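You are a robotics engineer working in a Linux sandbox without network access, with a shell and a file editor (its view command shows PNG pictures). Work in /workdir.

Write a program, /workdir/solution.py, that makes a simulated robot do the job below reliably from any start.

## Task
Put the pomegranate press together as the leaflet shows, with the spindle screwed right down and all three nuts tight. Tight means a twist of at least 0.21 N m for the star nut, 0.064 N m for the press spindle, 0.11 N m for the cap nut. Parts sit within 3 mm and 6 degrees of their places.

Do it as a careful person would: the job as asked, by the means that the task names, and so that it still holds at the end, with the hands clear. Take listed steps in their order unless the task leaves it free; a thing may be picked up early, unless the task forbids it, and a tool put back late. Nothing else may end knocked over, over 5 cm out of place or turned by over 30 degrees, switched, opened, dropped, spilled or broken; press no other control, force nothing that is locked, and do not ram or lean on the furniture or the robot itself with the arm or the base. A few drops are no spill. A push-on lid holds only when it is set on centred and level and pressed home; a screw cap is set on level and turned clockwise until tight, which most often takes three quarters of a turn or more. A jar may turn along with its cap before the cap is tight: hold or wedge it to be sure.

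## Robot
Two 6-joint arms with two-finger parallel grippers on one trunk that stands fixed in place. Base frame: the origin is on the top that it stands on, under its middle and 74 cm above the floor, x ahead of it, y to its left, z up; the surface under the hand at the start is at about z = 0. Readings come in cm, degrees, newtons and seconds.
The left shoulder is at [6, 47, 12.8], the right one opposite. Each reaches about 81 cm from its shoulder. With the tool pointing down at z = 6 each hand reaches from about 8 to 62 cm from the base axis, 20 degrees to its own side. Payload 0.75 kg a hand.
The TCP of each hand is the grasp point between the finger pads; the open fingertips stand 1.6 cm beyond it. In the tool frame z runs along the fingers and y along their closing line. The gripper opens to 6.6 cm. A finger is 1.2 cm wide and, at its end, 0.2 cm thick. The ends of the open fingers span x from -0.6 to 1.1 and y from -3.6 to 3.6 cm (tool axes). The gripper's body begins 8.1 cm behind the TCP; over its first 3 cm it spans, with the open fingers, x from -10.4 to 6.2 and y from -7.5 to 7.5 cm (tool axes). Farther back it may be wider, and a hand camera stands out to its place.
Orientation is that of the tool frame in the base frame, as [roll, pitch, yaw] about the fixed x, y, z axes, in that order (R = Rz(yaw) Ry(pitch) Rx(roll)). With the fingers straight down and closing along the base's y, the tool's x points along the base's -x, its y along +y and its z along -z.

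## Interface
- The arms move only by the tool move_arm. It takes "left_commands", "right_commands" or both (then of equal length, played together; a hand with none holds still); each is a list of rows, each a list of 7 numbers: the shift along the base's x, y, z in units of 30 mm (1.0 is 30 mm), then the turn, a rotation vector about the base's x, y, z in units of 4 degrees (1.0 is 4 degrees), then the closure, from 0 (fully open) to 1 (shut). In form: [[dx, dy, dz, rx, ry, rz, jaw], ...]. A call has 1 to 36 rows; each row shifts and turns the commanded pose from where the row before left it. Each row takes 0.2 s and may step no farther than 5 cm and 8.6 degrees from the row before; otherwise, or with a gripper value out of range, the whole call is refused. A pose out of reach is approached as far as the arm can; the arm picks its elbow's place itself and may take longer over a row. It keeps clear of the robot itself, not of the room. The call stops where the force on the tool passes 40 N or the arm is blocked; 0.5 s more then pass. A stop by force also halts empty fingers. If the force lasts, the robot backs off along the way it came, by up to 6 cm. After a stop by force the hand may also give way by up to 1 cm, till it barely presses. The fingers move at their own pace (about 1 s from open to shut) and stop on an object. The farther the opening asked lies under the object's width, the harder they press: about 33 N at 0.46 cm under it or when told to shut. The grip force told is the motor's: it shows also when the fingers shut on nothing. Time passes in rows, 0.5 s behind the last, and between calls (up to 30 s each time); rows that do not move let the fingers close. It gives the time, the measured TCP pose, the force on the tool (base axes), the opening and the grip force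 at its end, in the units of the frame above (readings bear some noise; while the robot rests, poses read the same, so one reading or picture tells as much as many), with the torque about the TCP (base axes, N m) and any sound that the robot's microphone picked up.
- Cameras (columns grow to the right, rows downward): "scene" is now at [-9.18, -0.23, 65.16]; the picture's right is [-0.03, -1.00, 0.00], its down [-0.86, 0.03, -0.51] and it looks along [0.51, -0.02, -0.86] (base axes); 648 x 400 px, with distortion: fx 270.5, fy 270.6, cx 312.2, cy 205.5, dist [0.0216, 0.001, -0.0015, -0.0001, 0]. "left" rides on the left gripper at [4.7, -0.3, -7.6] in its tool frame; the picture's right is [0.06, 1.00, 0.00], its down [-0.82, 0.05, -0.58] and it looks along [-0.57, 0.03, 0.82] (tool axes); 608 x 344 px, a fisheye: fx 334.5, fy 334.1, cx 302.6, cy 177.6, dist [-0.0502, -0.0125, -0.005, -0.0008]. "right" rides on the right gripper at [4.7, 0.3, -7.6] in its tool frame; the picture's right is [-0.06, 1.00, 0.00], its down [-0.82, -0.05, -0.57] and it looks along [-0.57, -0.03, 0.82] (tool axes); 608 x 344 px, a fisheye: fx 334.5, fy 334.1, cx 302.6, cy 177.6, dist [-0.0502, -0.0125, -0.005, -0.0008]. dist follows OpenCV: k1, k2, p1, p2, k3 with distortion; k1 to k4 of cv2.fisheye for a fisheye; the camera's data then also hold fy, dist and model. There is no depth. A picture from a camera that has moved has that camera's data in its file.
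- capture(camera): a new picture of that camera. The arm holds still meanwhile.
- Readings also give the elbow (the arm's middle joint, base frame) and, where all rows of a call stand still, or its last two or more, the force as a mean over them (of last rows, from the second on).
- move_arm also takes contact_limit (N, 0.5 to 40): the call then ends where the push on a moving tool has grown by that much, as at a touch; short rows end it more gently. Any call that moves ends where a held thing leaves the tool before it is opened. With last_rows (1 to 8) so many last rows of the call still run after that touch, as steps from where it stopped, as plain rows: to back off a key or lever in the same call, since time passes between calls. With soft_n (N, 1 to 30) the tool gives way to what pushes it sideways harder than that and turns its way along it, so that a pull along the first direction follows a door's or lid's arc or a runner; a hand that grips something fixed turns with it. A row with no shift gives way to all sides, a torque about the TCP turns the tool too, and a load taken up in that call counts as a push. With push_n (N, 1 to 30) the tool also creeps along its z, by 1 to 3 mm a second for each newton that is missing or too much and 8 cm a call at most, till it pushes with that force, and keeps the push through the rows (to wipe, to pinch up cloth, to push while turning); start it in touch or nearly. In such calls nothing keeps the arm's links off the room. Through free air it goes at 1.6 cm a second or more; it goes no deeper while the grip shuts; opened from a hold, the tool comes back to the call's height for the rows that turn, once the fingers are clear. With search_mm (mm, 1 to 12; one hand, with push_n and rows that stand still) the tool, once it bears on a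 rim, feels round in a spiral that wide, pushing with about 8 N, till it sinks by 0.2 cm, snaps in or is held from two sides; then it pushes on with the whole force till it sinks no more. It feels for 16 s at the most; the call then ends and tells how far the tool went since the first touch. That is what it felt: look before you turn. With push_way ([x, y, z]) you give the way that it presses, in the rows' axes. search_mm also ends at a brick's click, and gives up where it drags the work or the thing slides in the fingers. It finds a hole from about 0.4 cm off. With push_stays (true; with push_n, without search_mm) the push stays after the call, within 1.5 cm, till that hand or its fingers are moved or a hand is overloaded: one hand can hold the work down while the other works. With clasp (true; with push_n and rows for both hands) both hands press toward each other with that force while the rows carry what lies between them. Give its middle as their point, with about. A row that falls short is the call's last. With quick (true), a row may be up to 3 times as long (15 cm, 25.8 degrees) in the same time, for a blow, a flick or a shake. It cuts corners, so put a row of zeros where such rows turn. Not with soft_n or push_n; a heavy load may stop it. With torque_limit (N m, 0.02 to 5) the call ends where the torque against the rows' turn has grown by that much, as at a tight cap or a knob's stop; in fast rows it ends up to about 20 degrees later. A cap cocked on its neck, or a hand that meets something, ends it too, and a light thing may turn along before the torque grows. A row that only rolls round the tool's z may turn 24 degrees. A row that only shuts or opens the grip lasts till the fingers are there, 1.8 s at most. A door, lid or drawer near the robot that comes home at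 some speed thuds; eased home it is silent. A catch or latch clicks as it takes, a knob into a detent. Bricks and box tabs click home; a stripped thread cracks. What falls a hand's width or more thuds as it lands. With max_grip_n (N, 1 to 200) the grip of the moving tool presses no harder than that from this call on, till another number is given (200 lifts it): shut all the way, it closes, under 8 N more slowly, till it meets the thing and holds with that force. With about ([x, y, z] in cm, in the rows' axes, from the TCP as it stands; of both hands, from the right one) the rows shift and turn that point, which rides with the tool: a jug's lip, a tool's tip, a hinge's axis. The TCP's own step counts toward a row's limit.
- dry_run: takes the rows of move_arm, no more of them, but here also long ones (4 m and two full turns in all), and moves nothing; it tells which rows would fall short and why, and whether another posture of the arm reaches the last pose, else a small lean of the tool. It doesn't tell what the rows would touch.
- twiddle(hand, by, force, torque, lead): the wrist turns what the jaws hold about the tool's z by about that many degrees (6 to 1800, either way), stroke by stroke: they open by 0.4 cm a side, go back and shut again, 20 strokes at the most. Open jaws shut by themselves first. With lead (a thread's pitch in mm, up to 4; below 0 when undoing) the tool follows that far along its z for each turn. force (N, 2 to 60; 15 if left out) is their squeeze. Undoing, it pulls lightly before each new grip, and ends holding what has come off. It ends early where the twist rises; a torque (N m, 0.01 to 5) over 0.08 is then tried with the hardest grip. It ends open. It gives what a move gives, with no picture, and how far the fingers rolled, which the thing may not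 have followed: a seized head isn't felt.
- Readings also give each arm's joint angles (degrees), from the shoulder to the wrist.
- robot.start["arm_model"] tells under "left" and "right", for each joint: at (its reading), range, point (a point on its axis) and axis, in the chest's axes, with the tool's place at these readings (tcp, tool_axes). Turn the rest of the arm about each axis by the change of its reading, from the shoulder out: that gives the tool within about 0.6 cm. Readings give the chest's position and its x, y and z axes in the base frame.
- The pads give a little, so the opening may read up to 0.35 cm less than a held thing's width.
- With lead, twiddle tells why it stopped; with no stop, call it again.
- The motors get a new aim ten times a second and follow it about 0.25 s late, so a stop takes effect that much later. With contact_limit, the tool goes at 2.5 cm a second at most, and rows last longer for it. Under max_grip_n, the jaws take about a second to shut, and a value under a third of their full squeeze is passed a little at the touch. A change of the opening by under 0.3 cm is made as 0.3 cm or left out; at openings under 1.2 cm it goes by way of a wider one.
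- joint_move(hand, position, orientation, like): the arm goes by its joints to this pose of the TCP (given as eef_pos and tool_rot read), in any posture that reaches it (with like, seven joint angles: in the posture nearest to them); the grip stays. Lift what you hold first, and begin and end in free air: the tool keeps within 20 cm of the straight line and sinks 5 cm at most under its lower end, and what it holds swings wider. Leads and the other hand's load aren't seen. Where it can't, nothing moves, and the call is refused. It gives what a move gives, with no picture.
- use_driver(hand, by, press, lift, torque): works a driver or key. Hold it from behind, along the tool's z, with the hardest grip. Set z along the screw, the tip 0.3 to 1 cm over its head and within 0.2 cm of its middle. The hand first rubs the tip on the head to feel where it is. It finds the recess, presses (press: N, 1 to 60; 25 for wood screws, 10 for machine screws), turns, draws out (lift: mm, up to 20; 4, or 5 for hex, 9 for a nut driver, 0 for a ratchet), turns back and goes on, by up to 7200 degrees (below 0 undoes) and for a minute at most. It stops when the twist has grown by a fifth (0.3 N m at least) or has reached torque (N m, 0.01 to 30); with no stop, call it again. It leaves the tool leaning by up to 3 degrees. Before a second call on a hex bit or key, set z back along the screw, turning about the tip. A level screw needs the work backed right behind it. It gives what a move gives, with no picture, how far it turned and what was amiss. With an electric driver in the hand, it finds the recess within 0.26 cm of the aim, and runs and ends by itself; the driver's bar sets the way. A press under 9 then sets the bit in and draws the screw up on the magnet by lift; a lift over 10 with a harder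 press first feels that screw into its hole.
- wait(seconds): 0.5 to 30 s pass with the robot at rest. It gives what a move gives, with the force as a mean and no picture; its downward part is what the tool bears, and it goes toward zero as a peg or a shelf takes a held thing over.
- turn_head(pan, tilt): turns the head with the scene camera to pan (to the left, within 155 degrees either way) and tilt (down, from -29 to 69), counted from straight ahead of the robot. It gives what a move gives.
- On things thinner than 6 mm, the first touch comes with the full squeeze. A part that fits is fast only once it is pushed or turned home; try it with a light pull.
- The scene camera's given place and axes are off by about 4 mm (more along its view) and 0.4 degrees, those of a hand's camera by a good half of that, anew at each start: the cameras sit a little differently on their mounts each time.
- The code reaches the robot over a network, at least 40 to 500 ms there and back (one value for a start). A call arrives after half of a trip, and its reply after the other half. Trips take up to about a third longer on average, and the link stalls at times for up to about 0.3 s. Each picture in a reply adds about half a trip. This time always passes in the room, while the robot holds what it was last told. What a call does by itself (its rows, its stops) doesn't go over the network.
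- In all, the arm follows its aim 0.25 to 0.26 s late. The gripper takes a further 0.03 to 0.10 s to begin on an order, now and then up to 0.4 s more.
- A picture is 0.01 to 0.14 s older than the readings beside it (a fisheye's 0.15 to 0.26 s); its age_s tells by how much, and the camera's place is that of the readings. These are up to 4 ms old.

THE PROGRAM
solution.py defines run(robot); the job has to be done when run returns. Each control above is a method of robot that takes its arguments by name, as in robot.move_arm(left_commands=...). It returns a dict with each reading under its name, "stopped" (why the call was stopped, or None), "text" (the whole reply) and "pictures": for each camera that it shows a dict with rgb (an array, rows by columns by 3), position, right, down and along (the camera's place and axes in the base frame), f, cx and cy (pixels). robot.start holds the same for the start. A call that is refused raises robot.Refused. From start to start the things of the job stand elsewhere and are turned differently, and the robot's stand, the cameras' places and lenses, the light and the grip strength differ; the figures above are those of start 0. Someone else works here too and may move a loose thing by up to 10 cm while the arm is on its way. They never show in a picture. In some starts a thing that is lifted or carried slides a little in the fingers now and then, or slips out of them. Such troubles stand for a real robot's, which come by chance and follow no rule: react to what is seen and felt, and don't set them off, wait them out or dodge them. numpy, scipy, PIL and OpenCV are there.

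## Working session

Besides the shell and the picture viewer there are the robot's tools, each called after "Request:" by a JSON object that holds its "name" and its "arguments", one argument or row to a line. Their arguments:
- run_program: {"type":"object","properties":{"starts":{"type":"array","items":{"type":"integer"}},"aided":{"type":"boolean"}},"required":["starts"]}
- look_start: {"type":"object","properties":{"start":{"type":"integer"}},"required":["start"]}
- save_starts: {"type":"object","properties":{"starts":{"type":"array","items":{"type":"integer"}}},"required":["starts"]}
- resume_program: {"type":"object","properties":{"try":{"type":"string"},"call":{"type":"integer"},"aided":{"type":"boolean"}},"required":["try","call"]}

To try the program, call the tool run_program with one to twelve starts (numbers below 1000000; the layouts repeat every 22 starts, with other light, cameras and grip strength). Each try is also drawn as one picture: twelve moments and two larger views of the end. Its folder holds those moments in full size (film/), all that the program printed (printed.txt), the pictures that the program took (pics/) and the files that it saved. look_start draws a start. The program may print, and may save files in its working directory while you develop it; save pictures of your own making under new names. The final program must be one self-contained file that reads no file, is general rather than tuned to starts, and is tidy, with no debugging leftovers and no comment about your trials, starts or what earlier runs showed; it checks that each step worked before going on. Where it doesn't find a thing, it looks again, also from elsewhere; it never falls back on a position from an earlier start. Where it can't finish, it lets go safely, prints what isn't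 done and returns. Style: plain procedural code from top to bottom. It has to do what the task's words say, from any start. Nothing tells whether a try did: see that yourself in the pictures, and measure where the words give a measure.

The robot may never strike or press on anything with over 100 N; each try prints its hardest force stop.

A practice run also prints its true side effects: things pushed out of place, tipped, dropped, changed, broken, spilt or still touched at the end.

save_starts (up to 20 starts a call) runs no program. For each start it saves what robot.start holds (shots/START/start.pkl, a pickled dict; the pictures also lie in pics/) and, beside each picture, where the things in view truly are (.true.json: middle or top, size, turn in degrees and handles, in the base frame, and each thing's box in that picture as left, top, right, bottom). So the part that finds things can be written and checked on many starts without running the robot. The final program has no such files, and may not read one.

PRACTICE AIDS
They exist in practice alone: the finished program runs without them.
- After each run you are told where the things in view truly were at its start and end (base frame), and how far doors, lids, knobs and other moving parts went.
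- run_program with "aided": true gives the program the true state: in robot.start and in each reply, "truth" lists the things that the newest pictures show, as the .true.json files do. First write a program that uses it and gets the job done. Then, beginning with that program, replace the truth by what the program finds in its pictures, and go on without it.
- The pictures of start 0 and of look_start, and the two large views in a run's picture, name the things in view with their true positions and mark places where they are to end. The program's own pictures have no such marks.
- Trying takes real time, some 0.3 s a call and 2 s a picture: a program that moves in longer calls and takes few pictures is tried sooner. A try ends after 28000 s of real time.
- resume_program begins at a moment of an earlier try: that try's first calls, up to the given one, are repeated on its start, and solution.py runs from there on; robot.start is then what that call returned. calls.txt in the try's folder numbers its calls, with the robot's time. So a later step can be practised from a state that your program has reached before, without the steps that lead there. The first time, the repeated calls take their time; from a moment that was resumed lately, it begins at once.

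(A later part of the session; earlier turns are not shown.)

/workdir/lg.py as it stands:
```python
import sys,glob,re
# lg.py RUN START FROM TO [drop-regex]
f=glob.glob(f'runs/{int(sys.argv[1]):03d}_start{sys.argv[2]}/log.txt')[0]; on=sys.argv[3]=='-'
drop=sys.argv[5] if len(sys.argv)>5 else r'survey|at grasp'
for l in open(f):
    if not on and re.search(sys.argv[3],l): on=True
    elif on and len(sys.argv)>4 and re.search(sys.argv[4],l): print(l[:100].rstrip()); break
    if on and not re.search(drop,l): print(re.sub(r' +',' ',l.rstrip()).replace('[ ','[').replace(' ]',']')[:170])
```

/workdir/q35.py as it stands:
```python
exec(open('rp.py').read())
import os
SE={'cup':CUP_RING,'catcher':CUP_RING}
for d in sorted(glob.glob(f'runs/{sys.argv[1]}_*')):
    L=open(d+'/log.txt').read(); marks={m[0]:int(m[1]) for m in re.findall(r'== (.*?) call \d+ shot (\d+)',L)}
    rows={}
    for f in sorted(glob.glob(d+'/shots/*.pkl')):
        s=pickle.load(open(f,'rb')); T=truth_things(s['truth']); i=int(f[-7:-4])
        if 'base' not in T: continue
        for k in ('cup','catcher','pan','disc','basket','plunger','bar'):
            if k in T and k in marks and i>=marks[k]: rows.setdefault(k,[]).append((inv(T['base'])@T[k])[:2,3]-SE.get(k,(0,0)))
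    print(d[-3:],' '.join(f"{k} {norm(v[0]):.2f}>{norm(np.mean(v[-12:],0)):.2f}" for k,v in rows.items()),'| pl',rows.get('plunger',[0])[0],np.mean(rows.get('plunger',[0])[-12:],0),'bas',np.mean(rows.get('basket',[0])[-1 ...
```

Request:
{"name": "run_program", "arguments": {
  "starts": [264,265,269,272,276,277,278,279,280,282,284,285],
  "aided": true
}}

```text
start 264: the program ran to its end; ended at 2155 s after 966 calls; force stops 0; side effects: none; picture: runs/041_start264/film.png
truly, at the start (base frame, cm): press base middle [27.1, -10.0, 9.5], turned -90.0 degrees; juice cup middle [42.8, -11.2, 2.0], turned 121.0 degrees; seed catcher middle [11.7, -17.1, 1.0], turned 45.0 degrees; juice pan middle [37.4, 13.6, 0.8], turned 110.0 degrees; drain disc middle [12.8, -6.9, 0.6], turned -10.0 degrees; press basket middle [17.8, 7.4, 2.8], turned 115.0 degrees; press plunger middle [20.3, 29.2, 2.9], turned 85.0 degrees; spacer tube middle [41.5, -24.5, 5.3], turned -90.0 degrees; spacer tube middle [41.5, -29.5, 5.3], turned -90.0 degrees; crossbar middle [44.0, -52.0, 0.9], turned -2.0 degrees; washer middle [41.5, -40.3, 1.7], turned -90.0 degrees; washer middle [41.5, -44.9, 1.7], turned -90.0 degrees; hand grip middle [21.9, -46.6, 0.6], turned -102.0 degrees; star nut middle [40.6, -18.2, 0.9], turned 133.0 degrees; star nut middle [35.2, -32.5, 0.9], turned 90.0 degrees; press spindle middle [45.8, -38.2, 1.3], turned 1.0 degrees
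truly, at the end (base frame, cm): press base middle [27.0, -10.0, 9.5], turned -90.0 degrees; juice cup middle [22.1, -10.0, 3.4], turned -148.0 degrees; seed catcher middle [22.2, -10.1, 4.7], turned -117.0 degrees; juice pan middle [28.9, -10.0, 7.0], turned -90.0 degrees; press basket middle [30.5, -10.0, 9.4], turned 104.0 degrees; press plunger middle [30.4, -10.1, 10.7], turned -83.0 degrees; spacer tube middle [30.5, -3.2, 11.2], turned 67.0 degrees; spacer tube middle [30.4, -16.8, 11.2], turned -16.0 degrees; crossbar middle [30.4, -10.0, 16.7], turned 90.0 degrees; hand grip middle [30.4, -10.0, 20.4], turned -26.0 degrees; star nut middle [30.5, -3.2, 18.6], turned 138.0 degrees; star nut middle [30.4, -16.8, 18.6], turned -147.0 degrees; cap nut middle [30.4, -10.0, 21.9], turned -28.0 degrees; tasting pick middle [40.3, 53.4, 4.3], turned -90.0 degrees; tasting pick middle [40.3, 48.9, 4.3], turned -90.0 degrees; tasting pick middle [40.3, 44.4, 4.3], turned -90.0 degrees
['== cap call 965 shot 177 t=2147.4'] ['The press is put together.']

start 265: the program ran to its end; ended at 2629 s after 1151 calls; force stops 0; side effects: none; picture: runs/041_start265/film.png
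truly, at the start (base frame, cm): press base middle [33.1, -11.0, 9.5], turned 97.0 degrees; juice cup middle [8.8, -8.4, 2.0], turned 61.0 degrees; seed catcher middle [20.0, -30.6, 1.0], turned 98.0 degrees; juice pan middle [36.4, 10.0, 0.8], turned 77.0 degrees; drain disc middle [15.7, 22.7, 0.6], turned -62.0 degrees; press basket middle [23.3, 6.8, 2.8], turned -89.0 degrees; press plunger middle [12.9, 3.0, 2.9], turned -100.0 degrees; spacer tube middle [44.8, -27.4, 5.3], turned -85.0 degrees; spacer tube middle [45.2, -32.4, 5.3], turned -85.0 degrees; crossbar middle [29.5, -34.8, 0.9], turned -84.0 degrees; washer middle [46.1, -43.2, 1.7], turned -85.0 degrees; washer middle [46.5, -47.8, 1.7], turned -85.0 degrees; hand grip middle [11.0, -20.4, 0.6], turned 119.0 degrees; star nut middle [37.5, -27.2, 0.9], turned 98.0 degrees; star nut middle [35.3, -33.5, 0.9], turned 95.0 degrees; press spindle middle [50.5, -45.6, 1.4], turned 2.0 degrees
truly, at the end (base frame, cm): press base middle [33.0, -11.0, 9.5], turned 97.0 degrees; juice cup middle [38.0, -10.4, 3.4], turned 71.0 degrees; seed catcher middle [38.0, -10.5, 4.7], turned -93.0 degrees; juice pan middle [31.2, -11.1, 7.0], turned 96.0 degrees; press basket middle [29.6, -11.3, 9.4], turned -79.0 degrees; press plunger middle [29.7, -11.3, 10.7], turned -174.0 degrees; spacer tube middle [30.5, -18.1, 11.2], turned -54.0 degrees; spacer tube middle [28.8, -4.7, 11.2], turned -84.0 degrees; crossbar middle [29.6, -11.4, 16.7], turned 96.0 degrees; hand grip middle [29.7, -11.4, 20.4], turned -128.0 degrees; star nut middle [30.5, -18.1, 18.6], turned 25.0 degrees; star nut middle [28.9, -4.6, 18.6], turned 118.0 degrees; cap nut middle [29.6, -11.4, 21.9], turned 9.0 degrees; tasting pick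 middle [40.3, 53.4, 4.3], turned -90.0 degrees; tasting pick middle [40.3, 48.9, 4.3], turned -90.0 degrees; glazed scallop middle [22.4, 52.2, 1.4], turned 90.0 degrees
['== cap call 1150 shot 253 t=2621.1'] ['Trouble: the plunger slipped out of the fingers.', 'Trouble: the washer 1 is not where it was seen.', 'Trouble: the washer 1 is not where it was seen.', 'Trouble: the washer 1 is not where it was seen.', 'Trouble: the washer 1 is not where it was seen.', 'Trouble: the washer 1 is not to be found.', 'Trouble: the star 1 is not where it was seen.', 'Trouble: there is no room to take the spindle.']

start 269: the program ran to its end; ended at 2060 s after 950 calls; force stops 0; side effects: none; picture: runs/041_start269/film.png
truly, at the start (base frame, cm): press base middle [32.3, -15.7, 9.5], turned 8.0 degrees; juice cup middle [12.0, -28.1, 2.0], turned -65.0 degrees; seed catcher middle [33.6, -52.3, 1.0], turned 165.0 degrees; juice pan middle [42.4, 5.0, 0.8], turned -100.0 degrees; drain disc middle [23.9, 9.7, 0.6], turned 6.0 degrees; press basket middle [28.2, -0.4, 2.8], turned 2.0 degrees; press plunger middle [10.0, -0.2, 2.9], turned -65.0 degrees; spacer tube middle [61.5, -23.1, 5.3], turned -110.0 degrees; spacer tube middle [59.8, -27.8, 5.3], turned -110.0 degrees; crossbar middle [30.6, -36.8, 0.9], turned -87.0 degrees; washer middle [56.0, -37.9, 1.7], turned -110.0 degrees; washer middle [54.4, -42.2, 1.7], turned -110.0 degrees; hand grip middle [21.4, -43.4, 0.6], turned -119.0 degrees; star nut middle [46.5, -29.9, 0.9], turned 105.0 degrees; star nut middle [37.5, -30.4, 0.9], turned 103.0 degrees; press spindle middle [53.0, -31.6, 1.3], turned 144.0 degrees
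truly, at the end (base frame, cm): press base middle [32.3, -15.6, 9.5], turned 7.0 degrees; juice cup middle [32.9, -20.6, 3.4], turned -147.0 degrees; seed catcher middle [33.0, -20.6, 4.7], turned -174.0 degrees; juice pan middle [32.1, -13.7, 7.0], turned 7.0 degrees; drain disc middle [31.9, -12.1, 7.2], turned -33.0 degrees; press basket middle [31.8, -12.1, 9.4], turned 68.0 degrees; press plunger middle [31.8, -12.2, 10.7], turned -135.0 degrees; spacer tube middle [25.1, -13.1, 11.2], turned -127.0 degrees; spacer tube middle [38.6, -11.3, 11.2], turned 14.0 degrees; crossbar middle [31.9, -12.1, 16.7], turned 7.0 degrees; hand grip middle [31.9, -12.2, 20.4], turned -16.0 degrees; star nut middle [38.6, -11.3, 18.6], turned -95.0 degrees; star nut middle [25.1, -13.1, 18.6], turned 62.0 degrees; cap nut middle [31.9, -12.1, 21.9], turned 0.0 degrees; glazed scallop middle [27.5, 47.2, 1.4], turned 90.0 degrees; tasting pick middle [45.3, 48.4, 4.3], turned -90.0 degrees
['== cap call 949 shot 175 t=2053.3'] ['Trouble: no free way to a pose.', 'The press is put together.']

start 272: the program ran to its end; ended at 2039 s after 936 calls; force stops 0; side effects: none; picture: runs/041_start272/film.png
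truly, at the start (base frame, cm): press base middle [26.2, -10.1, 9.5], turned -89.0 degrees; juice cup middle [12.4, -20.8, 2.0], turned 44.0 degrees; seed catcher middle [55.9, -21.1, 1.0], turned -95.0 degrees; juice pan middle [31.7, 10.6, 0.8], turned -76.0 degrees; drain disc middle [15.4, 16.6, 0.6], turned 142.0 degrees; press basket middle [35.0, 27.5, 2.8], turned -143.0 degrees; press plunger middle [24.7, 26.1, 2.9], turned 103.0 degrees; spacer tube middle [41.5, -24.5, 5.3], turned -90.0 degrees; spacer tube middle [41.5, -29.5, 5.3], turned -90.0 degrees; crossbar middle [29.4, -31.5, 0.9], turned -90.0 degrees; washer middle [41.4, -40.3, 1.7], turned -90.0 degrees; washer middle [41.4, -44.9, 1.7], turned -90.0 degrees; hand grip middle [50.8, -42.2, 0.6], turned 27.0 degrees; star nut middle [40.4, -13.4, 0.9], turned 106.0 degrees; star nut middle [24.0, -23.1, 0.9], turned -62.0 degrees; press spindle middle [49.9, -35.1, 1.3], turned -173.0 degrees
truly, at the end (base frame, cm): press base middle [26.2, -10.1, 9.5], turned -89.0 degrees; juice cup middle [21.2, -10.2, 3.4], turned 61.0 degrees; seed catcher middle [21.2, -10.2, 4.7], turned -149.0 degrees; juice pan middle [28.1, -9.9, 7.0], turned -89.0 degrees; press basket middle [29.7, -9.9, 9.4], turned -80.0 degrees; press plunger middle [29.7, -9.9, 10.7], turned -135.0 degrees; spacer tube middle [29.5, -3.1, 11.2], turned 113.0 degrees; spacer tube middle [29.7, -16.9, 11.2], turned -101.0 degrees; crossbar middle [29.6, -10.0, 16.7], turned 91.0 degrees; hand grip middle [29.6, -10.1, 20.4], turned 175.0 degrees; star nut middle [29.4, -3.2, 18.7], turned -141.0 degrees; star nut middle [29.7, -16.8, 18.6], turned 155.0 degrees; cap nut middle [29.6, -10.0, 21.9], turned 161.0 degrees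; tasting pick middle [40.3, 53.4, 4.3], turned -90.0 degrees; tasting pick middle [40.3, 48.9, 4.3], turned -90.0 degrees; glazed scallop middle [22.4, 52.2, 1.4], turned 90.0 degrees
['== cap call 935 shot 175 t=2030.8'] ['The press is put together.']

start 276: the program ran to its end; ended at 2274 s after 964 calls; force stops 0; side effects: none; picture: runs/041_start276/film.png
truly, at the start (base frame, cm): press base middle [35.9, -8.5, 9.5], turned -85.0 degrees; juice cup middle [58.1, -19.0, 2.0], turned -173.0 degrees; seed catcher middle [13.0, -18.2, 1.0], turned 0.0 degrees; juice pan middle [37.0, 11.4, 0.8], turned -88.0 degrees; drain disc middle [16.5, -8.1, 0.6], turned 33.0 degrees; press basket middle [23.4, 11.3, 2.8], turned 51.0 degrees; press plunger middle [6.5, 13.4, 2.9], turned -10.0 degrees; spacer tube middle [41.9, -25.1, 5.3], turned -89.0 degrees; spacer tube middle [41.9, -30.1, 5.3], turned -89.0 degrees; crossbar middle [28.8, -34.1, 0.9], turned -101.0 degrees; washer middle [42.1, -40.9, 1.7], turned -89.0 degrees; washer middle [42.2, -45.5, 1.7], turned -89.0 degrees; hand grip middle [18.9, -39.5, 0.6], turned 97.0 degrees; star nut middle [35.6, -23.3, 0.9], turned 94.0 degrees; star nut middle [35.6, -36.0, 0.9], turned 96.0 degrees; press spindle middle [44.6, -34.9, 2.1], turned 152.0 degrees
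truly, at the end (base frame, cm): press base middle [33.0, -10.7, 9.5], turned -62.0 degrees; juice cup middle [28.6, -13.0, 3.4], turned -148.0 degrees; seed catcher middle [28.6, -13.0, 4.7], turned -76.0 degrees; juice pan middle [34.6, -9.7, 7.0], turned -62.0 degrees; drain disc middle [35.9, -9.0, 7.2], turned -82.0 degrees; press basket middle [35.9, -9.0, 9.4], turned -6.0 degrees; press plunger middle [36.0, -9.1, 10.7], turned -88.0 degrees; spacer tube middle [32.7, -3.1, 11.2], turned 66.0 degrees; spacer tube middle [39.2, -15.1, 11.2], turned -108.0 degrees; crossbar middle [36.0, -9.0, 16.7], turned 118.0 degrees; hand grip middle [36.0, -9.1, 20.4], turned 160.0 degrees; star nut middle [39.2, -15.1, 18.6], turned -28.0 degrees; star nut middle [32.8, -3.1, 18.6], turned 160.0 degrees; press spindle middle [36.0, -9.0, 17.9], turned -110.0 degrees; cap nut middle [36.0, -9.0, 21.9], turned -89.0 degrees; tasting pick middle [40.3, 53.4, 4.3], turned -90.0 degrees
['== cap call 963 shot 182 t=2265.9'] ['The press is put together.']

start 277: the program ran to its end; ended at 3103 s after 1298 calls; force stops 0; side effects: none; picture: runs/041_start277/film.png
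truly, at the start (base frame, cm): press base middle [33.2, -10.1, 9.5], turned -78.0 degrees; juice cup middle [19.3, -26.6, 2.0], turned -102.0 degrees; seed catcher middle [18.0, -18.4, 1.0], turned -105.0 degrees; juice pan middle [42.3, 12.9, 0.8], turned -88.0 degrees; drain disc middle [23.8, 17.0, 0.6], turned 157.0 degrees; press basket middle [12.3, 12.9, 2.8], turned -156.0 degrees; press plunger middle [34.2, 26.7, 2.9], turned -176.0 degrees; spacer tube middle [47.3, -25.2, 5.3], turned -91.0 degrees; spacer tube middle [47.2, -30.2, 5.3], turned -91.0 degrees; crossbar middle [34.5, -31.5, 0.9], turned -90.0 degrees; washer middle [47.0, -41.0, 1.7], turned -91.0 degrees; washer middle [46.9, -45.6, 1.7], turned -91.0 degrees; hand grip middle [24.1, -47.9, 0.6], turned 167.0 degrees; star nut middle [39.2, -25.4, 0.9], turned 94.0 degrees; star nut middle [40.4, -31.1, 0.9], turned -15.0 degrees; press spindle middle [60.7, -38.1, 1.3], turned 119.0 degrees
truly, at the end (base frame, cm): press base middle [32.0, -11.1, 9.5], turned -69.0 degrees; juice cup middle [27.4, -12.9, 3.4], turned -139.0 degrees; seed catcher middle [26.8, -13.4, 6.2], turned 128.0 degrees; juice pan middle [33.8, -10.4, 7.0], turned -69.0 degrees; press basket middle [35.1, -9.8, 9.4], turned 123.0 degrees; press plunger middle [35.1, -9.8, 10.7], turned 12.0 degrees; spacer tube middle [32.7, -3.6, 11.2], turned 89.0 degrees; spacer tube middle [37.7, -16.2, 11.2], turned 35.0 degrees; crossbar middle [35.2, -9.9, 16.7], turned 111.0 degrees; hand grip middle [24.1, -47.9, 0.6], turned 167.0 degrees; star nut middle [37.7, -16.2, 18.6], turned -91.0 degrees; star nut middle [32.7, -3.5, 18.6], turned -34.0 degrees; press spindle middle [67.3, -41.1, 1.3], turned 86.0 degrees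; cap nut middle [37.7, -47.7, 0.9], turned 36.0 degrees; oil cruet middle [21.0, -61.0, 3.8], turned -90.0 degrees; water cup middle [30.0, -65.0, 3.6], turned -90.0 degrees
['== star 2 call 736 shot 153 t=1576.7'] ['Trouble: the spindle is not where it was seen.', 'Trouble: the spindle is not to be found.', 'Trouble: the spindle is not to be found.', 'Trouble: the spindle is not to be found.', 'Trouble: the spindle is not to be found.', 'Trouble: the spindle is not to be found.', 'Trouble: the spindle is not to be found.', 'Trouble: the spindle is not to be found.']

start 278: the program ran to its end; ended at 2333 s after 940 calls; force stops 0; side effects: none; picture: runs/041_start278/film.png
truly, at the start (base frame, cm): press base middle [29.3, -16.6, 9.5], turned -95.0 degrees; juice cup middle [59.5, -45.9, 2.0], turned 108.0 degrees; seed catcher middle [16.8, -32.3, 1.0], turned 19.0 degrees; juice pan middle [41.8, 6.8, 0.8], turned 68.0 degrees; drain disc middle [14.4, -9.8, 0.6], turned -43.0 degrees; press basket middle [26.3, 2.6, 2.8], turned -103.0 degrees; press plunger middle [25.7, 17.9, 2.9], turned 34.0 degrees; spacer tube middle [46.4, -29.5, 5.3], turned -90.0 degrees; spacer tube middle [46.4, -34.5, 5.3], turned -90.0 degrees; crossbar middle [30.0, -36.2, 0.9], turned -76.0 degrees; washer middle [46.4, -45.3, 1.7], turned -90.0 degrees; washer middle [46.4, -49.9, 1.7], turned -90.0 degrees; hand grip middle [20.6, -46.7, 0.6], turned -101.0 degrees; star nut middle [45.7, -12.8, 0.9], turned -16.0 degrees; star nut middle [45.9, -23.8, 0.9], turned -144.0 degrees; press spindle middle [52.3, -35.4, 1.3], turned 46.0 degrees
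truly, at the end (base frame, cm): press base middle [29.3, -16.6, 9.5], turned -95.0 degrees; juice cup middle [24.3, -16.1, 3.4], turned -151.0 degrees; seed catcher middle [24.4, -16.0, 4.7], turned -129.0 degrees; juice pan middle [31.1, -16.8, 7.0], turned -95.0 degrees; drain disc middle [32.7, -17.0, 7.2], turned 41.0 degrees; press basket middle [32.7, -17.0, 9.4], turned 29.0 degrees; press plunger middle [32.7, -16.9, 10.7], turned 102.0 degrees; spacer tube middle [33.3, -10.2, 11.2], turned -88.0 degrees; spacer tube middle [32.1, -23.7, 11.2], turned -79.0 degrees; crossbar middle [32.6, -17.0, 16.7], turned 85.0 degrees; washer middle [32.0, -23.7, 17.6], turned 124.0 degrees; hand grip middle [32.6, -17.0, 20.4], turned -45.0 degrees; star nut middle [32.0, -23.7, 18.6], turned -122.0 degrees; star nut middle [33.3, -10.2, 18.6], turned 93.0 degrees; press spindle middle [32.6, -17.0, 17.9], turned -49.0 degrees; cap nut middle [32.6, -17.0, 21.9], turned 149.0 degrees
['== cap call 939 shot 174 t=2324.8'] ['The press is put together.']

start 279: the program ran to its end; ended at 2642 s after 1034 calls; force stops 0; side effects: none; picture: runs/041_start279/film.png
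truly, at the start (base frame, cm): press base middle [27.9, -6.2, 9.5], turned -103.0 degrees; juice cup middle [42.6, -3.3, 2.0], turned -5.0 degrees; seed catcher middle [19.3, -25.4, 1.0], turned -88.0 degrees; juice pan middle [36.7, 18.0, 0.8], turned 66.0 degrees; drain disc middle [18.8, 18.1, 0.6], turned -51.0 degrees; press basket middle [12.0, 7.5, 2.8], turned -173.0 degrees; press plunger middle [19.3, 30.7, 2.9], turned 76.0 degrees; spacer tube middle [41.5, -24.5, 5.3], turned -90.0 degrees; spacer tube middle [41.5, -29.5, 5.3], turned -90.0 degrees; crossbar middle [52.4, -28.7, 0.9], turned -81.0 degrees; washer middle [41.5, -40.3, 1.7], turned -90.0 degrees; washer middle [41.5, -44.9, 1.7], turned -90.0 degrees; hand grip middle [23.6, -49.8, 0.6], turned -51.0 degrees; star nut middle [30.5, -28.8, 0.9], turned 112.0 degrees; star nut middle [33.0, -35.0, 0.9], turned -15.0 degrees; press spindle middle [41.5, -35.0, 4.9], turned -90.0 degrees
truly, at the end (base frame, cm): press base middle [26.0, -9.2, 9.5], turned -103.0 degrees; juice cup middle [21.0, -8.3, 3.6], turned -61.0 degrees; seed catcher middle [21.0, -8.1, 4.9], turned 64.0 degrees; juice pan middle [27.8, -9.6, 7.0], turned -103.0 degrees; press basket middle [29.3, -9.9, 9.4], turned 159.0 degrees; press plunger middle [29.4, -9.9, 10.7], turned 155.0 degrees; spacer tube middle [30.9, -3.2, 11.2], turned 70.0 degrees; spacer tube middle [27.8, -16.6, 11.2], turned 25.0 degrees; crossbar middle [29.3, -9.9, 16.7], turned -103.0 degrees; hand grip middle [29.2, -9.9, 20.4], turned -13.0 degrees; star nut middle [30.8, -3.3, 18.6], turned -130.0 degrees; star nut middle [27.8, -16.6, 18.6], turned 67.0 degrees; cap nut middle [29.3, -9.9, 21.9], turned 141.0 degrees; tasting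 pick middle [40.3, 53.4, 4.3], turned -90.0 degrees; tasting pick middle [40.3, 48.9, 4.3], turned -90.0 degrees; glazed scallop middle [22.4, 52.2, 1.4], turned 90.0 degrees
['== cap call 1033 shot 196 t=2633.2'] ['Trouble: the pan is not where it was seen.', 'The press is put together.']

start 280: the program ran to its end; ended at 2535 s after 1076 calls; force stops 0; side effects: none; picture: runs/041_start280/film.png
truly, at the start (base frame, cm): press base middle [32.0, -6.1, 9.5], turned -93.0 degrees; juice cup middle [17.9, -15.3, 2.0], turned 14.0 degrees; seed catcher middle [51.1, -45.8, 1.0], turned -8.0 degrees; juice pan middle [34.2, 13.1, 0.8], turned -179.0 degrees; drain disc middle [10.2, 25.2, 0.6], turned -34.0 degrees; press basket middle [17.4, 14.0, 2.8], turned 107.0 degrees; press plunger middle [34.5, 26.9, 2.9], turned 16.0 degrees; spacer tube middle [48.7, -17.6, 5.3], turned -89.0 degrees; spacer tube middle [48.8, -22.6, 5.3], turned -89.0 degrees; crossbar middle [22.7, -31.4, 0.9], turned 58.0 degrees; washer middle [49.0, -33.4, 1.7], turned -89.0 degrees; washer middle [49.0, -38.0, 1.7], turned -89.0 degrees; hand grip middle [23.4, -44.5, 0.6], turned 177.0 degrees; star nut middle [37.2, -33.6, 0.9], turned -5.0 degrees; star nut middle [36.6, -39.2, 0.9], turned -27.0 degrees; press spindle middle [52.9, -29.9, 1.3], turned -44.0 degrees
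truly, at the end (base frame, cm): press base middle [29.8, -11.1, 9.5], turned -82.0 degrees; juice cup middle [24.8, -11.8, 3.4], turned 99.0 degrees; seed catcher middle [25.0, -11.7, 4.7], turned -176.0 degrees; juice pan middle [31.7, -10.8, 7.0], turned -82.0 degrees; press basket middle [33.3, -10.5, 9.4], turned 43.0 degrees; press plunger middle [33.3, -10.6, 10.7], turned 145.0 degrees; spacer tube middle [32.2, -3.8, 11.2], turned 75.0 degrees; spacer tube middle [34.2, -17.4, 11.2], turned -35.0 degrees; crossbar middle [33.2, -10.5, 16.7], turned -82.0 degrees; hand grip middle [33.2, -10.5, 20.4], turned 42.0 degrees; star nut middle [32.2, -3.9, 18.6], turned 135.0 degrees; star nut middle [34.1, -17.4, 18.6], turned 147.0 degrees; press spindle middle [33.2, -10.5, 17.9], turned -142.0 degrees; cap nut middle [33.2, -10.5, 21.9], turned 29.0 degrees; tasting pick middle [40.3, 53.4, 4.3], turned -90.0 degrees; tasting pick middle [40.3, 48.9, 4.3], turned -90.0 degrees
['== cap call 1075 shot 195 t=2527.7'] ['Trouble: the grip does not go over the square.', 'The press is put together.']

start 282: the program ran to its end; ended at 2237 s after 1000 calls; force stops 0; side effects: none; picture: runs/041_start282/film.png
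truly, at the start (base frame, cm): press base middle [30.3, -7.0, 9.5], turned -83.0 degrees; juice cup middle [26.2, -24.3, 2.0], turned 99.0 degrees; seed catcher middle [8.5, -16.0, 1.0], turned -143.0 degrees; juice pan middle [45.0, 13.3, 0.8], turned 95.0 degrees; drain disc middle [30.4, 27.5, 0.6], turned 94.0 degrees; press basket middle [24.4, 8.1, 2.8], turned -83.0 degrees; press plunger middle [14.4, 16.0, 2.9], turned 140.0 degrees; spacer tube middle [46.5, -24.5, 5.3], turned -90.0 degrees; spacer tube middle [46.5, -29.5, 5.3], turned -90.0 degrees; crossbar middle [46.7, -6.1, 0.9], turned 115.0 degrees; washer middle [46.5, -40.3, 1.7], turned -90.0 degrees; washer middle [46.5, -44.9, 1.7], turned -90.0 degrees; hand grip middle [20.9, -45.6, 0.6], turned -127.0 degrees; star nut middle [49.5, -18.7, 0.9], turned -129.0 degrees; star nut middle [39.2, -37.9, 0.9], turned 111.0 degrees; press spindle middle [61.0, -32.8, 1.3], turned -10.0 degrees
truly, at the end (base frame, cm): press base middle [28.9, -9.7, 9.5], turned -73.0 degrees; juice cup middle [24.1, -11.1, 3.4], turned 147.0 degrees; seed catcher middle [24.1, -11.0, 4.7], turned 128.0 degrees; juice pan middle [30.7, -9.2, 7.0], turned -73.0 degrees; drain disc middle [32.2, -8.7, 7.2], turned 152.0 degrees; press basket middle [32.1, -8.8, 9.4], turned -99.0 degrees; press plunger middle [32.2, -8.7, 10.7], turned 112.0 degrees; spacer tube middle [30.2, -2.2, 11.2], turned 69.0 degrees; spacer tube middle [34.1, -15.2, 11.2], turned 16.0 degrees; crossbar middle [32.2, -8.7, 16.7], turned -73.0 degrees; hand grip middle [32.2, -8.7, 20.4], turned -3.0 degrees; star nut middle [34.1, -15.2, 18.6], turned -106.0 degrees; star nut middle [30.2, -2.2, 18.6], turned 58.0 degrees; cap nut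 middle [32.2, -8.7, 21.9], turned -145.0 degrees; glazed scallop middle [27.4, 52.2, 1.4], turned 90.0 degrees; oil cruet middle [21.0, -61.0, 3.8], turned -90.0 degrees
['== cap call 999 shot 179 t=2229.0'] ['The press is put together.']

start 284: the program ran to its end; ended at 591 s after 252 calls; force stops 0; side effects: press disc is still touched; picture: runs/041_start284/film.png
truly, at the start (base frame, cm): press base middle [39.1, -8.9, 9.5], turned -1.0 degrees; juice cup middle [17.7, -17.0, 2.0], turned -96.0 degrees; seed catcher middle [21.6, -42.2, 1.0], turned -157.0 degrees; juice pan middle [41.3, 19.8, 0.8], turned 63.0 degrees; drain disc middle [7.3, 16.6, 0.6], turned -9.0 degrees; press basket middle [23.4, -5.6, 2.8], turned -63.0 degrees; press plunger middle [18.5, 5.3, 2.9], turned 140.0 degrees; spacer tube middle [46.5, -24.5, 5.3], turned -90.0 degrees; spacer tube middle [46.5, -29.5, 5.3], turned -90.0 degrees; crossbar middle [14.9, -31.6, 0.9], turned -18.0 degrees; washer middle [46.4, -40.3, 1.7], turned -90.0 degrees; washer middle [46.4, -44.9, 1.7], turned -90.0 degrees; hand grip middle [32.3, -35.9, 0.6], turned 154.0 degrees; star nut middle [29.7, -23.4, 0.9], turned 85.0 degrees; star nut middle [36.2, -26.9, 0.9], turned 79.0 degrees; press spindle middle [60.0, -32.7, 1.3], turned -177.0 degrees
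truly, at the end (base frame, cm): press base middle [34.8, -12.7, 9.5], turned -36.0 degrees; juice cup middle [31.8, -16.6, 3.4], turned 152.0 degrees; seed catcher middle [31.8, -16.6, 4.7], turned -27.0 degrees; juice pan middle [36.0, -11.2, 7.0], turned -36.0 degrees; drain disc middle [-3.1, 75.0, 28.6], turned 165.0 degrees; press basket middle [23.4, -5.6, 2.8], turned -63.0 degrees; press plunger middle [15.8, -0.8, 2.9], turned 140.0 degrees; spacer tube middle [46.5, -24.5, 5.3], turned -90.0 degrees; spacer tube middle [46.5, -29.5, 5.3], turned -90.0 degrees; crossbar middle [14.9, -31.6, 0.9], turned -18.0 degrees; washer middle [46.4, -40.3, 1.7], turned -90.0 degrees; hand grip middle [32.3, -35.9, 0.6], turned 154.0 degrees; star nut middle [29.7, -23.4, 0.9], turned 85.0 degrees; star nut middle [36.2, -26.9, 0.9], turned 79.0 degrees; press spindle middle [60.0, -32.7, 1.3], turned -177.0 degrees; cap nut middle [29.6, -49.4, 0.9], turned -122.0 degrees
['== pan call 200 shot 57 t=447.7'] ['Trouble: no free way to a pose.', 'Trouble: the disc is not on its seat.', 'Trouble: no free way to a pose.', 'CRASH ent call last):']

start 285: the program ran to its end; ended at 2081 s after 1001 calls; force stops 0; side effects: none; picture: runs/041_start285/film.png
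truly, at the start (base frame, cm): press base middle [29.5, -15.6, 9.5], turned 174.0 degrees; juice cup middle [4.8, -28.5, 2.0], turned -121.0 degrees; seed catcher middle [48.9, -25.0, 1.0], turned 90.0 degrees; juice pan middle [34.3, 6.0, 0.8], turned -178.0 degrees; drain disc middle [25.8, 23.7, 0.6], turned -145.0 degrees; press basket middle [17.7, 0.1, 2.8], turned -67.0 degrees; press plunger middle [11.4, 16.6, 2.9], turned 91.0 degrees; spacer tube middle [41.5, -29.5, 5.3], turned -90.0 degrees; spacer tube middle [41.5, -34.5, 5.3], turned -90.0 degrees; crossbar middle [14.8, -18.8, 0.9], turned 97.0 degrees; washer middle [41.5, -45.3, 1.7], turned -90.0 degrees; washer middle [41.5, -49.9, 1.7], turned -90.0 degrees; hand grip middle [20.3, -36.8, 0.6], turned 120.0 degrees; star nut middle [33.2, -29.4, 0.9], turned 95.0 degrees; star nut middle [32.2, -39.9, 0.9], turned -88.0 degrees; press spindle middle [49.2, -46.8, 1.3], turned 93.0 degrees
truly, at the end (base frame, cm): press base middle [29.6, -15.7, 9.5], turned 175.0 degrees; juice cup middle [30.1, -10.7, 3.4], turned 100.0 degrees; seed catcher middle [30.1, -10.8, 4.7], turned 60.0 degrees; juice pan middle [29.5, -17.4, 7.0], turned 175.0 degrees; drain disc middle [29.4, -19.0, 7.2], turned -104.0 degrees; press basket middle [29.3, -19.0, 9.4], turned 157.0 degrees; press plunger middle [29.4, -19.1, 10.7], turned -47.0 degrees; spacer tube middle [36.2, -19.6, 11.2], turned -57.0 degrees; spacer tube middle [22.6, -18.4, 11.2], turned 27.0 degrees; crossbar middle [29.3, -19.0, 16.7], turned -5.0 degrees; hand grip middle [29.3, -19.0, 20.4], turned 171.0 degrees; star nut middle [36.1, -19.7, 18.6], turned 28.0 degrees; star nut middle [22.6, -18.4, 18.6], turned 3.0 degrees;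 cap nut middle [29.3, -19.0, 21.9], turned 40.0 degrees; tasting pick middle [40.3, 48.4, 4.3], turned -90.0 degrees; tasting pick middle [40.3, 43.9, 4.3], turned -90.0 degrees
['== cap call 1000 shot 181 t=2073.4'] ['Trouble: the spindle is not where it was seen.', 'The press is put together.']
```

```bash
cd /workdir && python lg.py 041 284 '== pan' 'zzz' | cut -c1-220 | tail -60
```

```text
== pan call 200 shot 57 t=447.7
 dragged 6.8 [-4. -6. 0.] [39.59 -6.37 -2.44] [37.09 -10.49 -26.52] 0.52 [37.23 -10.52 -26.45] -0.48376228969217294
 grasp -9
 handover left 2.38 (5.44, array([10., -9.]))
 look 0.49 0.82 [-1.09 0.86 0.03] 0
 look 0.46 0.82 [-0.02 -0.04 0.04] 0
 look 0.43 0.78 [-0.01 0.03 -0.] 0
 gap 5.37 17.9
Trouble: no free way to a pose.
 ? call 224 shot 62 t 509.6 est [6.63 16.15 1.5] [([7.3, 16.6, 0.0], 0)]
 dragged 6.8 [-1. -1. 0.] [37.48 -10.1 -31.02] [37.14 -10.94 -36.94] 0.42 [37.07 -10.92 -37.01] -0.8873264252285367
 seated 0.00@0.00 0.00@0.60 0.00@1.20 [0. 0.] | true [-45.4 45.81 25.4] tilt 0 yaw -165 base [36.8 -9.9 -36.]
 seated 0.09@0.45 0.07@0.51 0.05@1.67 [-0.01 0.02] | true [-45.4 45.81 25.4] tilt 0 yaw -165 base [36.8 -9.9 -36.]
 seated 0.08@0.35 0.06@0.39 0.08@1.58 [-0.03 -0.] | true [-45.4 45.81 25.3] tilt 0 yaw -165 base [36.8 -9.9 -36.]
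 seated 0.11@0.53 0.09@0.57 0.09@0.62 [0.03 -0.01] | true [-45.4 45.81 25.3] tilt 0 yaw -165 base [36.8 -9.9 -36.]
Trouble: the disc is not on its seat.
 ? call 247 shot 69 t 576.5 est [37.23 -10.88 7.17] [([27.0, 53.8, 25.3], 0)]
Trouble: no free way to a pose.
 ? call 248 shot 69 t 579.3 est [37.23 -10.88 7.17] [([27.0, 53.8, 25.3], 0)]
CRASH ent call last):
 File "solution.py", line 2842, in logged
 try: f(robot)
 ~^^^^^^^
 File "solution.py", line 2744, in run
 if not left_over(job) or not keep_trying(job, fit_part, job.things[left_over(job)[0]]):
 ~~~~~~~~~~~^^^^^^^^^^^^^^^^^^^^^^^^^^^^^^^^^^^^^^^^^^^^^^
 File "solution.py", line 2724, in keep_trying
 free_hands(job)
 ~~~~~~~~~~^^^^^
 File "solution.py", line 2710, in free_hands
 set_down(job, arm, place)
 ~~~~~~~~^^^^^^^^^^^^^^^^^
 File "solution.py", line 2464, in set_down
 measure_held(arm, hand_view(job, arm), True)
 ~~~~~~~~~~~~^^^^^^^^^^^^^^^^^^^^^^^^^^^^^^^^
 File "solution.py", line 1957, in measure_held
 start, found, thin, flips = hold.T, [], thing.spec.width < 1, touched and thing.kind == "washer"
 ^^^^^^
AttributeError: 'NoneType' object has no attribute 'T'
```

```bash
cd /workdir && grep -n -E "^==|^Trouble|^  \? |!!|dragged|handover" runs/041_start277/log.txt | cut -c1-220 | head -50; python q35.py 041
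```

```text
15:== ready call 55 shot 19 t=156.1
31:== cup call 86 shot 26 t=214.5
48:== catcher call 112 shot 33 t=266.4
51:  handover left 1.72 (0.24, array([17.5, -1.5]))
84:== pan call 199 shot 56 t=457.1
85:  dragged -6.8 [-2. -1.  0.] [ 36.18  -9.61 -77.75] [ 34.83 -10.15 -69.07] 0.49 [ 34.75  -9.93 -69.1 ] -0.7249338622149963
87:  handover left 2.41 (5.44, array([14.5, -1.5]))
109:== disc call 261 shot 69 t=593.7
126:== basket call 292 shot 76 t=653.9
128:  handover left 2.0 (1.6, array([14.5, -1.5]))
154:== plunger call 372 shot 89 t=827.4
176:== tube 1 call 408 shot 95 t=907.3
198:== tube 2 call 439 shot 101 t=977.5
218:== bar call 470 shot 110 t=1043.6
236:== washer 1 call 500 shot 118 t=1102.8
261:== washer 2 call 536 shot 129 t=1173.6
290:== star 1 call 633 shot 141 t=1361.4
319:== star 2 call 736 shot 153 t=1576.7
324:Trouble: the spindle is not where it was seen.
325:  ? call 743 shot 156 t 1591.5 est [ 70.74 -41.88   1.3 ] [([63.2, -40.8, 1.3], 90)]
361:Trouble: the spindle is not to be found.
362:  ? call 812 shot 188 t 1782.1 est [ 50.17 -32.66   2.08] [([63.2, -40.8, 1.3], 90)]
401:Trouble: the spindle is not to be found.
402:  ? call 899 shot 223 t 2042.1 est [ 70.51 -42.05   1.3 ] [([63.2, -40.8, 1.3], 90)]
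441:Trouble: the spindle is not to be found.
442:  ? call 976 shot 258 t 2250.7 est [ 50.52 -33.1    2.08] [([63.2, -40.8, 1.3], 90)]
481:Trouble: the spindle is not to be found.
482:  ? call 1052 shot 293 t 2450.9 est [ 50.62 -33.38   2.08] [([63.2, -40.8, 1.3], 90)]
521:Trouble: the spindle is not to be found.
522:  ? call 1128 shot 328 t 2650.9 est [ 50.2  -32.79   2.08] [([63.2, -40.8, 1.3], 90)]
561:Trouble: the spindle is not to be found.
562:  ? call 1204 shot 363 t 2852.0 est [ 50.5  -33.08   2.08] [([63.2, -40.8, 1.3], 90)]
601:Trouble: the spindle is not to be found.
602:  ? call 1286 shot 398 t 3072.2 est [ 41.37 -36.48   2.08] [([63.2, -40.8, 1.3], 90)]
264 cup 0.10>0.10 catcher 0.00>0.22 pan 0.13>0.08 disc 0.14>0.10 basket 0.14>0.10 plunger 0.00>0.10 bar 0.10>0.08 | pl [0. 0.] [0.1 0. ] bas [0.  0.1]
265 cup 0.04>0.04 catcher 0.12>0.12 pan 0.05>0.15 disc 0.03>0.12 basket 0.13>0.12 plunger 0.03>0.14 bar 0.03>0.03 | pl [0.02 0.02] [ 0.1  -0.09] bas [0.12 0.01]
269 cup 0.05>0.04 catcher 0.05>0.10 pan 0.11>0.10 disc 0.15>0.13 basket 0.15>0.15 plunger 0.04>0.09 bar 0.03>0.13 | pl [-0.02  0.04] [-0.08  0.04] bas [-0.07  0.13]
272 cup 0.01>0.01 catcher 0.09>0.01 pan 0.12>0.19 disc 0.17>0.17 basket 0.24>0.17 plunger 0.17>0.17 bar 0.04>0.04 | pl [-0.14  0.1 ] [-0.14  0.1 ] bas [-0.14  0.1 ]
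276 cup 0.04>0.05 catcher 0.09>0.05 pan 0.11>0.15 disc 0.00>0.10 basket 0.10>0.15 plunger 0.00>0.00 bar 0.10>0.10 | pl [-0. -0.] [-0. -0.] bas [-0.14 -0.04]
277 cup 0.10>0.07 catcher 0.11>1.45 pan 0.08>0.11 disc 0.05>0.09 basket 0.05>0.11 plunger 0.06>0.11 bar 0.13>0.03 | pl [-0.04 -0.04] [-0.1  -0.04] bas [-0.1  -0.04]
278 cup 0.10>0.07 catcher 0.04>0.18 pan 0.10>0.04 disc 0.01>0.10 basket 0.09>0.10 plunger 0.01>0.01 bar 0.09>0.14 | pl [0.   0.01] [0.   0.01] bas [0.1  0.02]
279 cup 0.08>0.13 catcher 0.13>0.23 pan 0.03>0.03 disc 0.11>0.07 basket 0.07>0.07 plunger 0.11>0.11 bar 0.12>0.07 | pl [-0.08  0.07] [-0.08  0.07] bas [-0.06 -0.03]
280 cup 0.04>0.05 catcher 0.06>0.18 pan 0.08>0.11 disc 0.08>0.18 basket 0.13>0.18 plunger 0.04>0.14 bar 0.13>0.13 | pl [-0.02  0.04] [-0.01  0.14] bas [-0.11  0.15]
282 cup 0.12>0.06 catcher 0.04>0.16 pan 0.05>0.07 disc 0.15>0.05 basket 0.07>0.11 plunger 0.05>0.05 bar 0.07>0.05 | pl [0.04 0.02] [0.01 0.05] bas [ 0.07 -0.08]
284 cup 0.10>0.09 catcher 0.01>0.09 pan 0.18>0.11 | pl 0 0.0 bas 0.0
285 cup 0.08>0.07 catcher 0.11>0.10 pan 0.13>0.13 disc 0.21>0.13 basket 0.21>0.09 plunger 0.01>0.10 bar 0.09>0.09 | pl [0.   0.01] [-0.1  0. ] bas [ 0.01 -0.09]
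```

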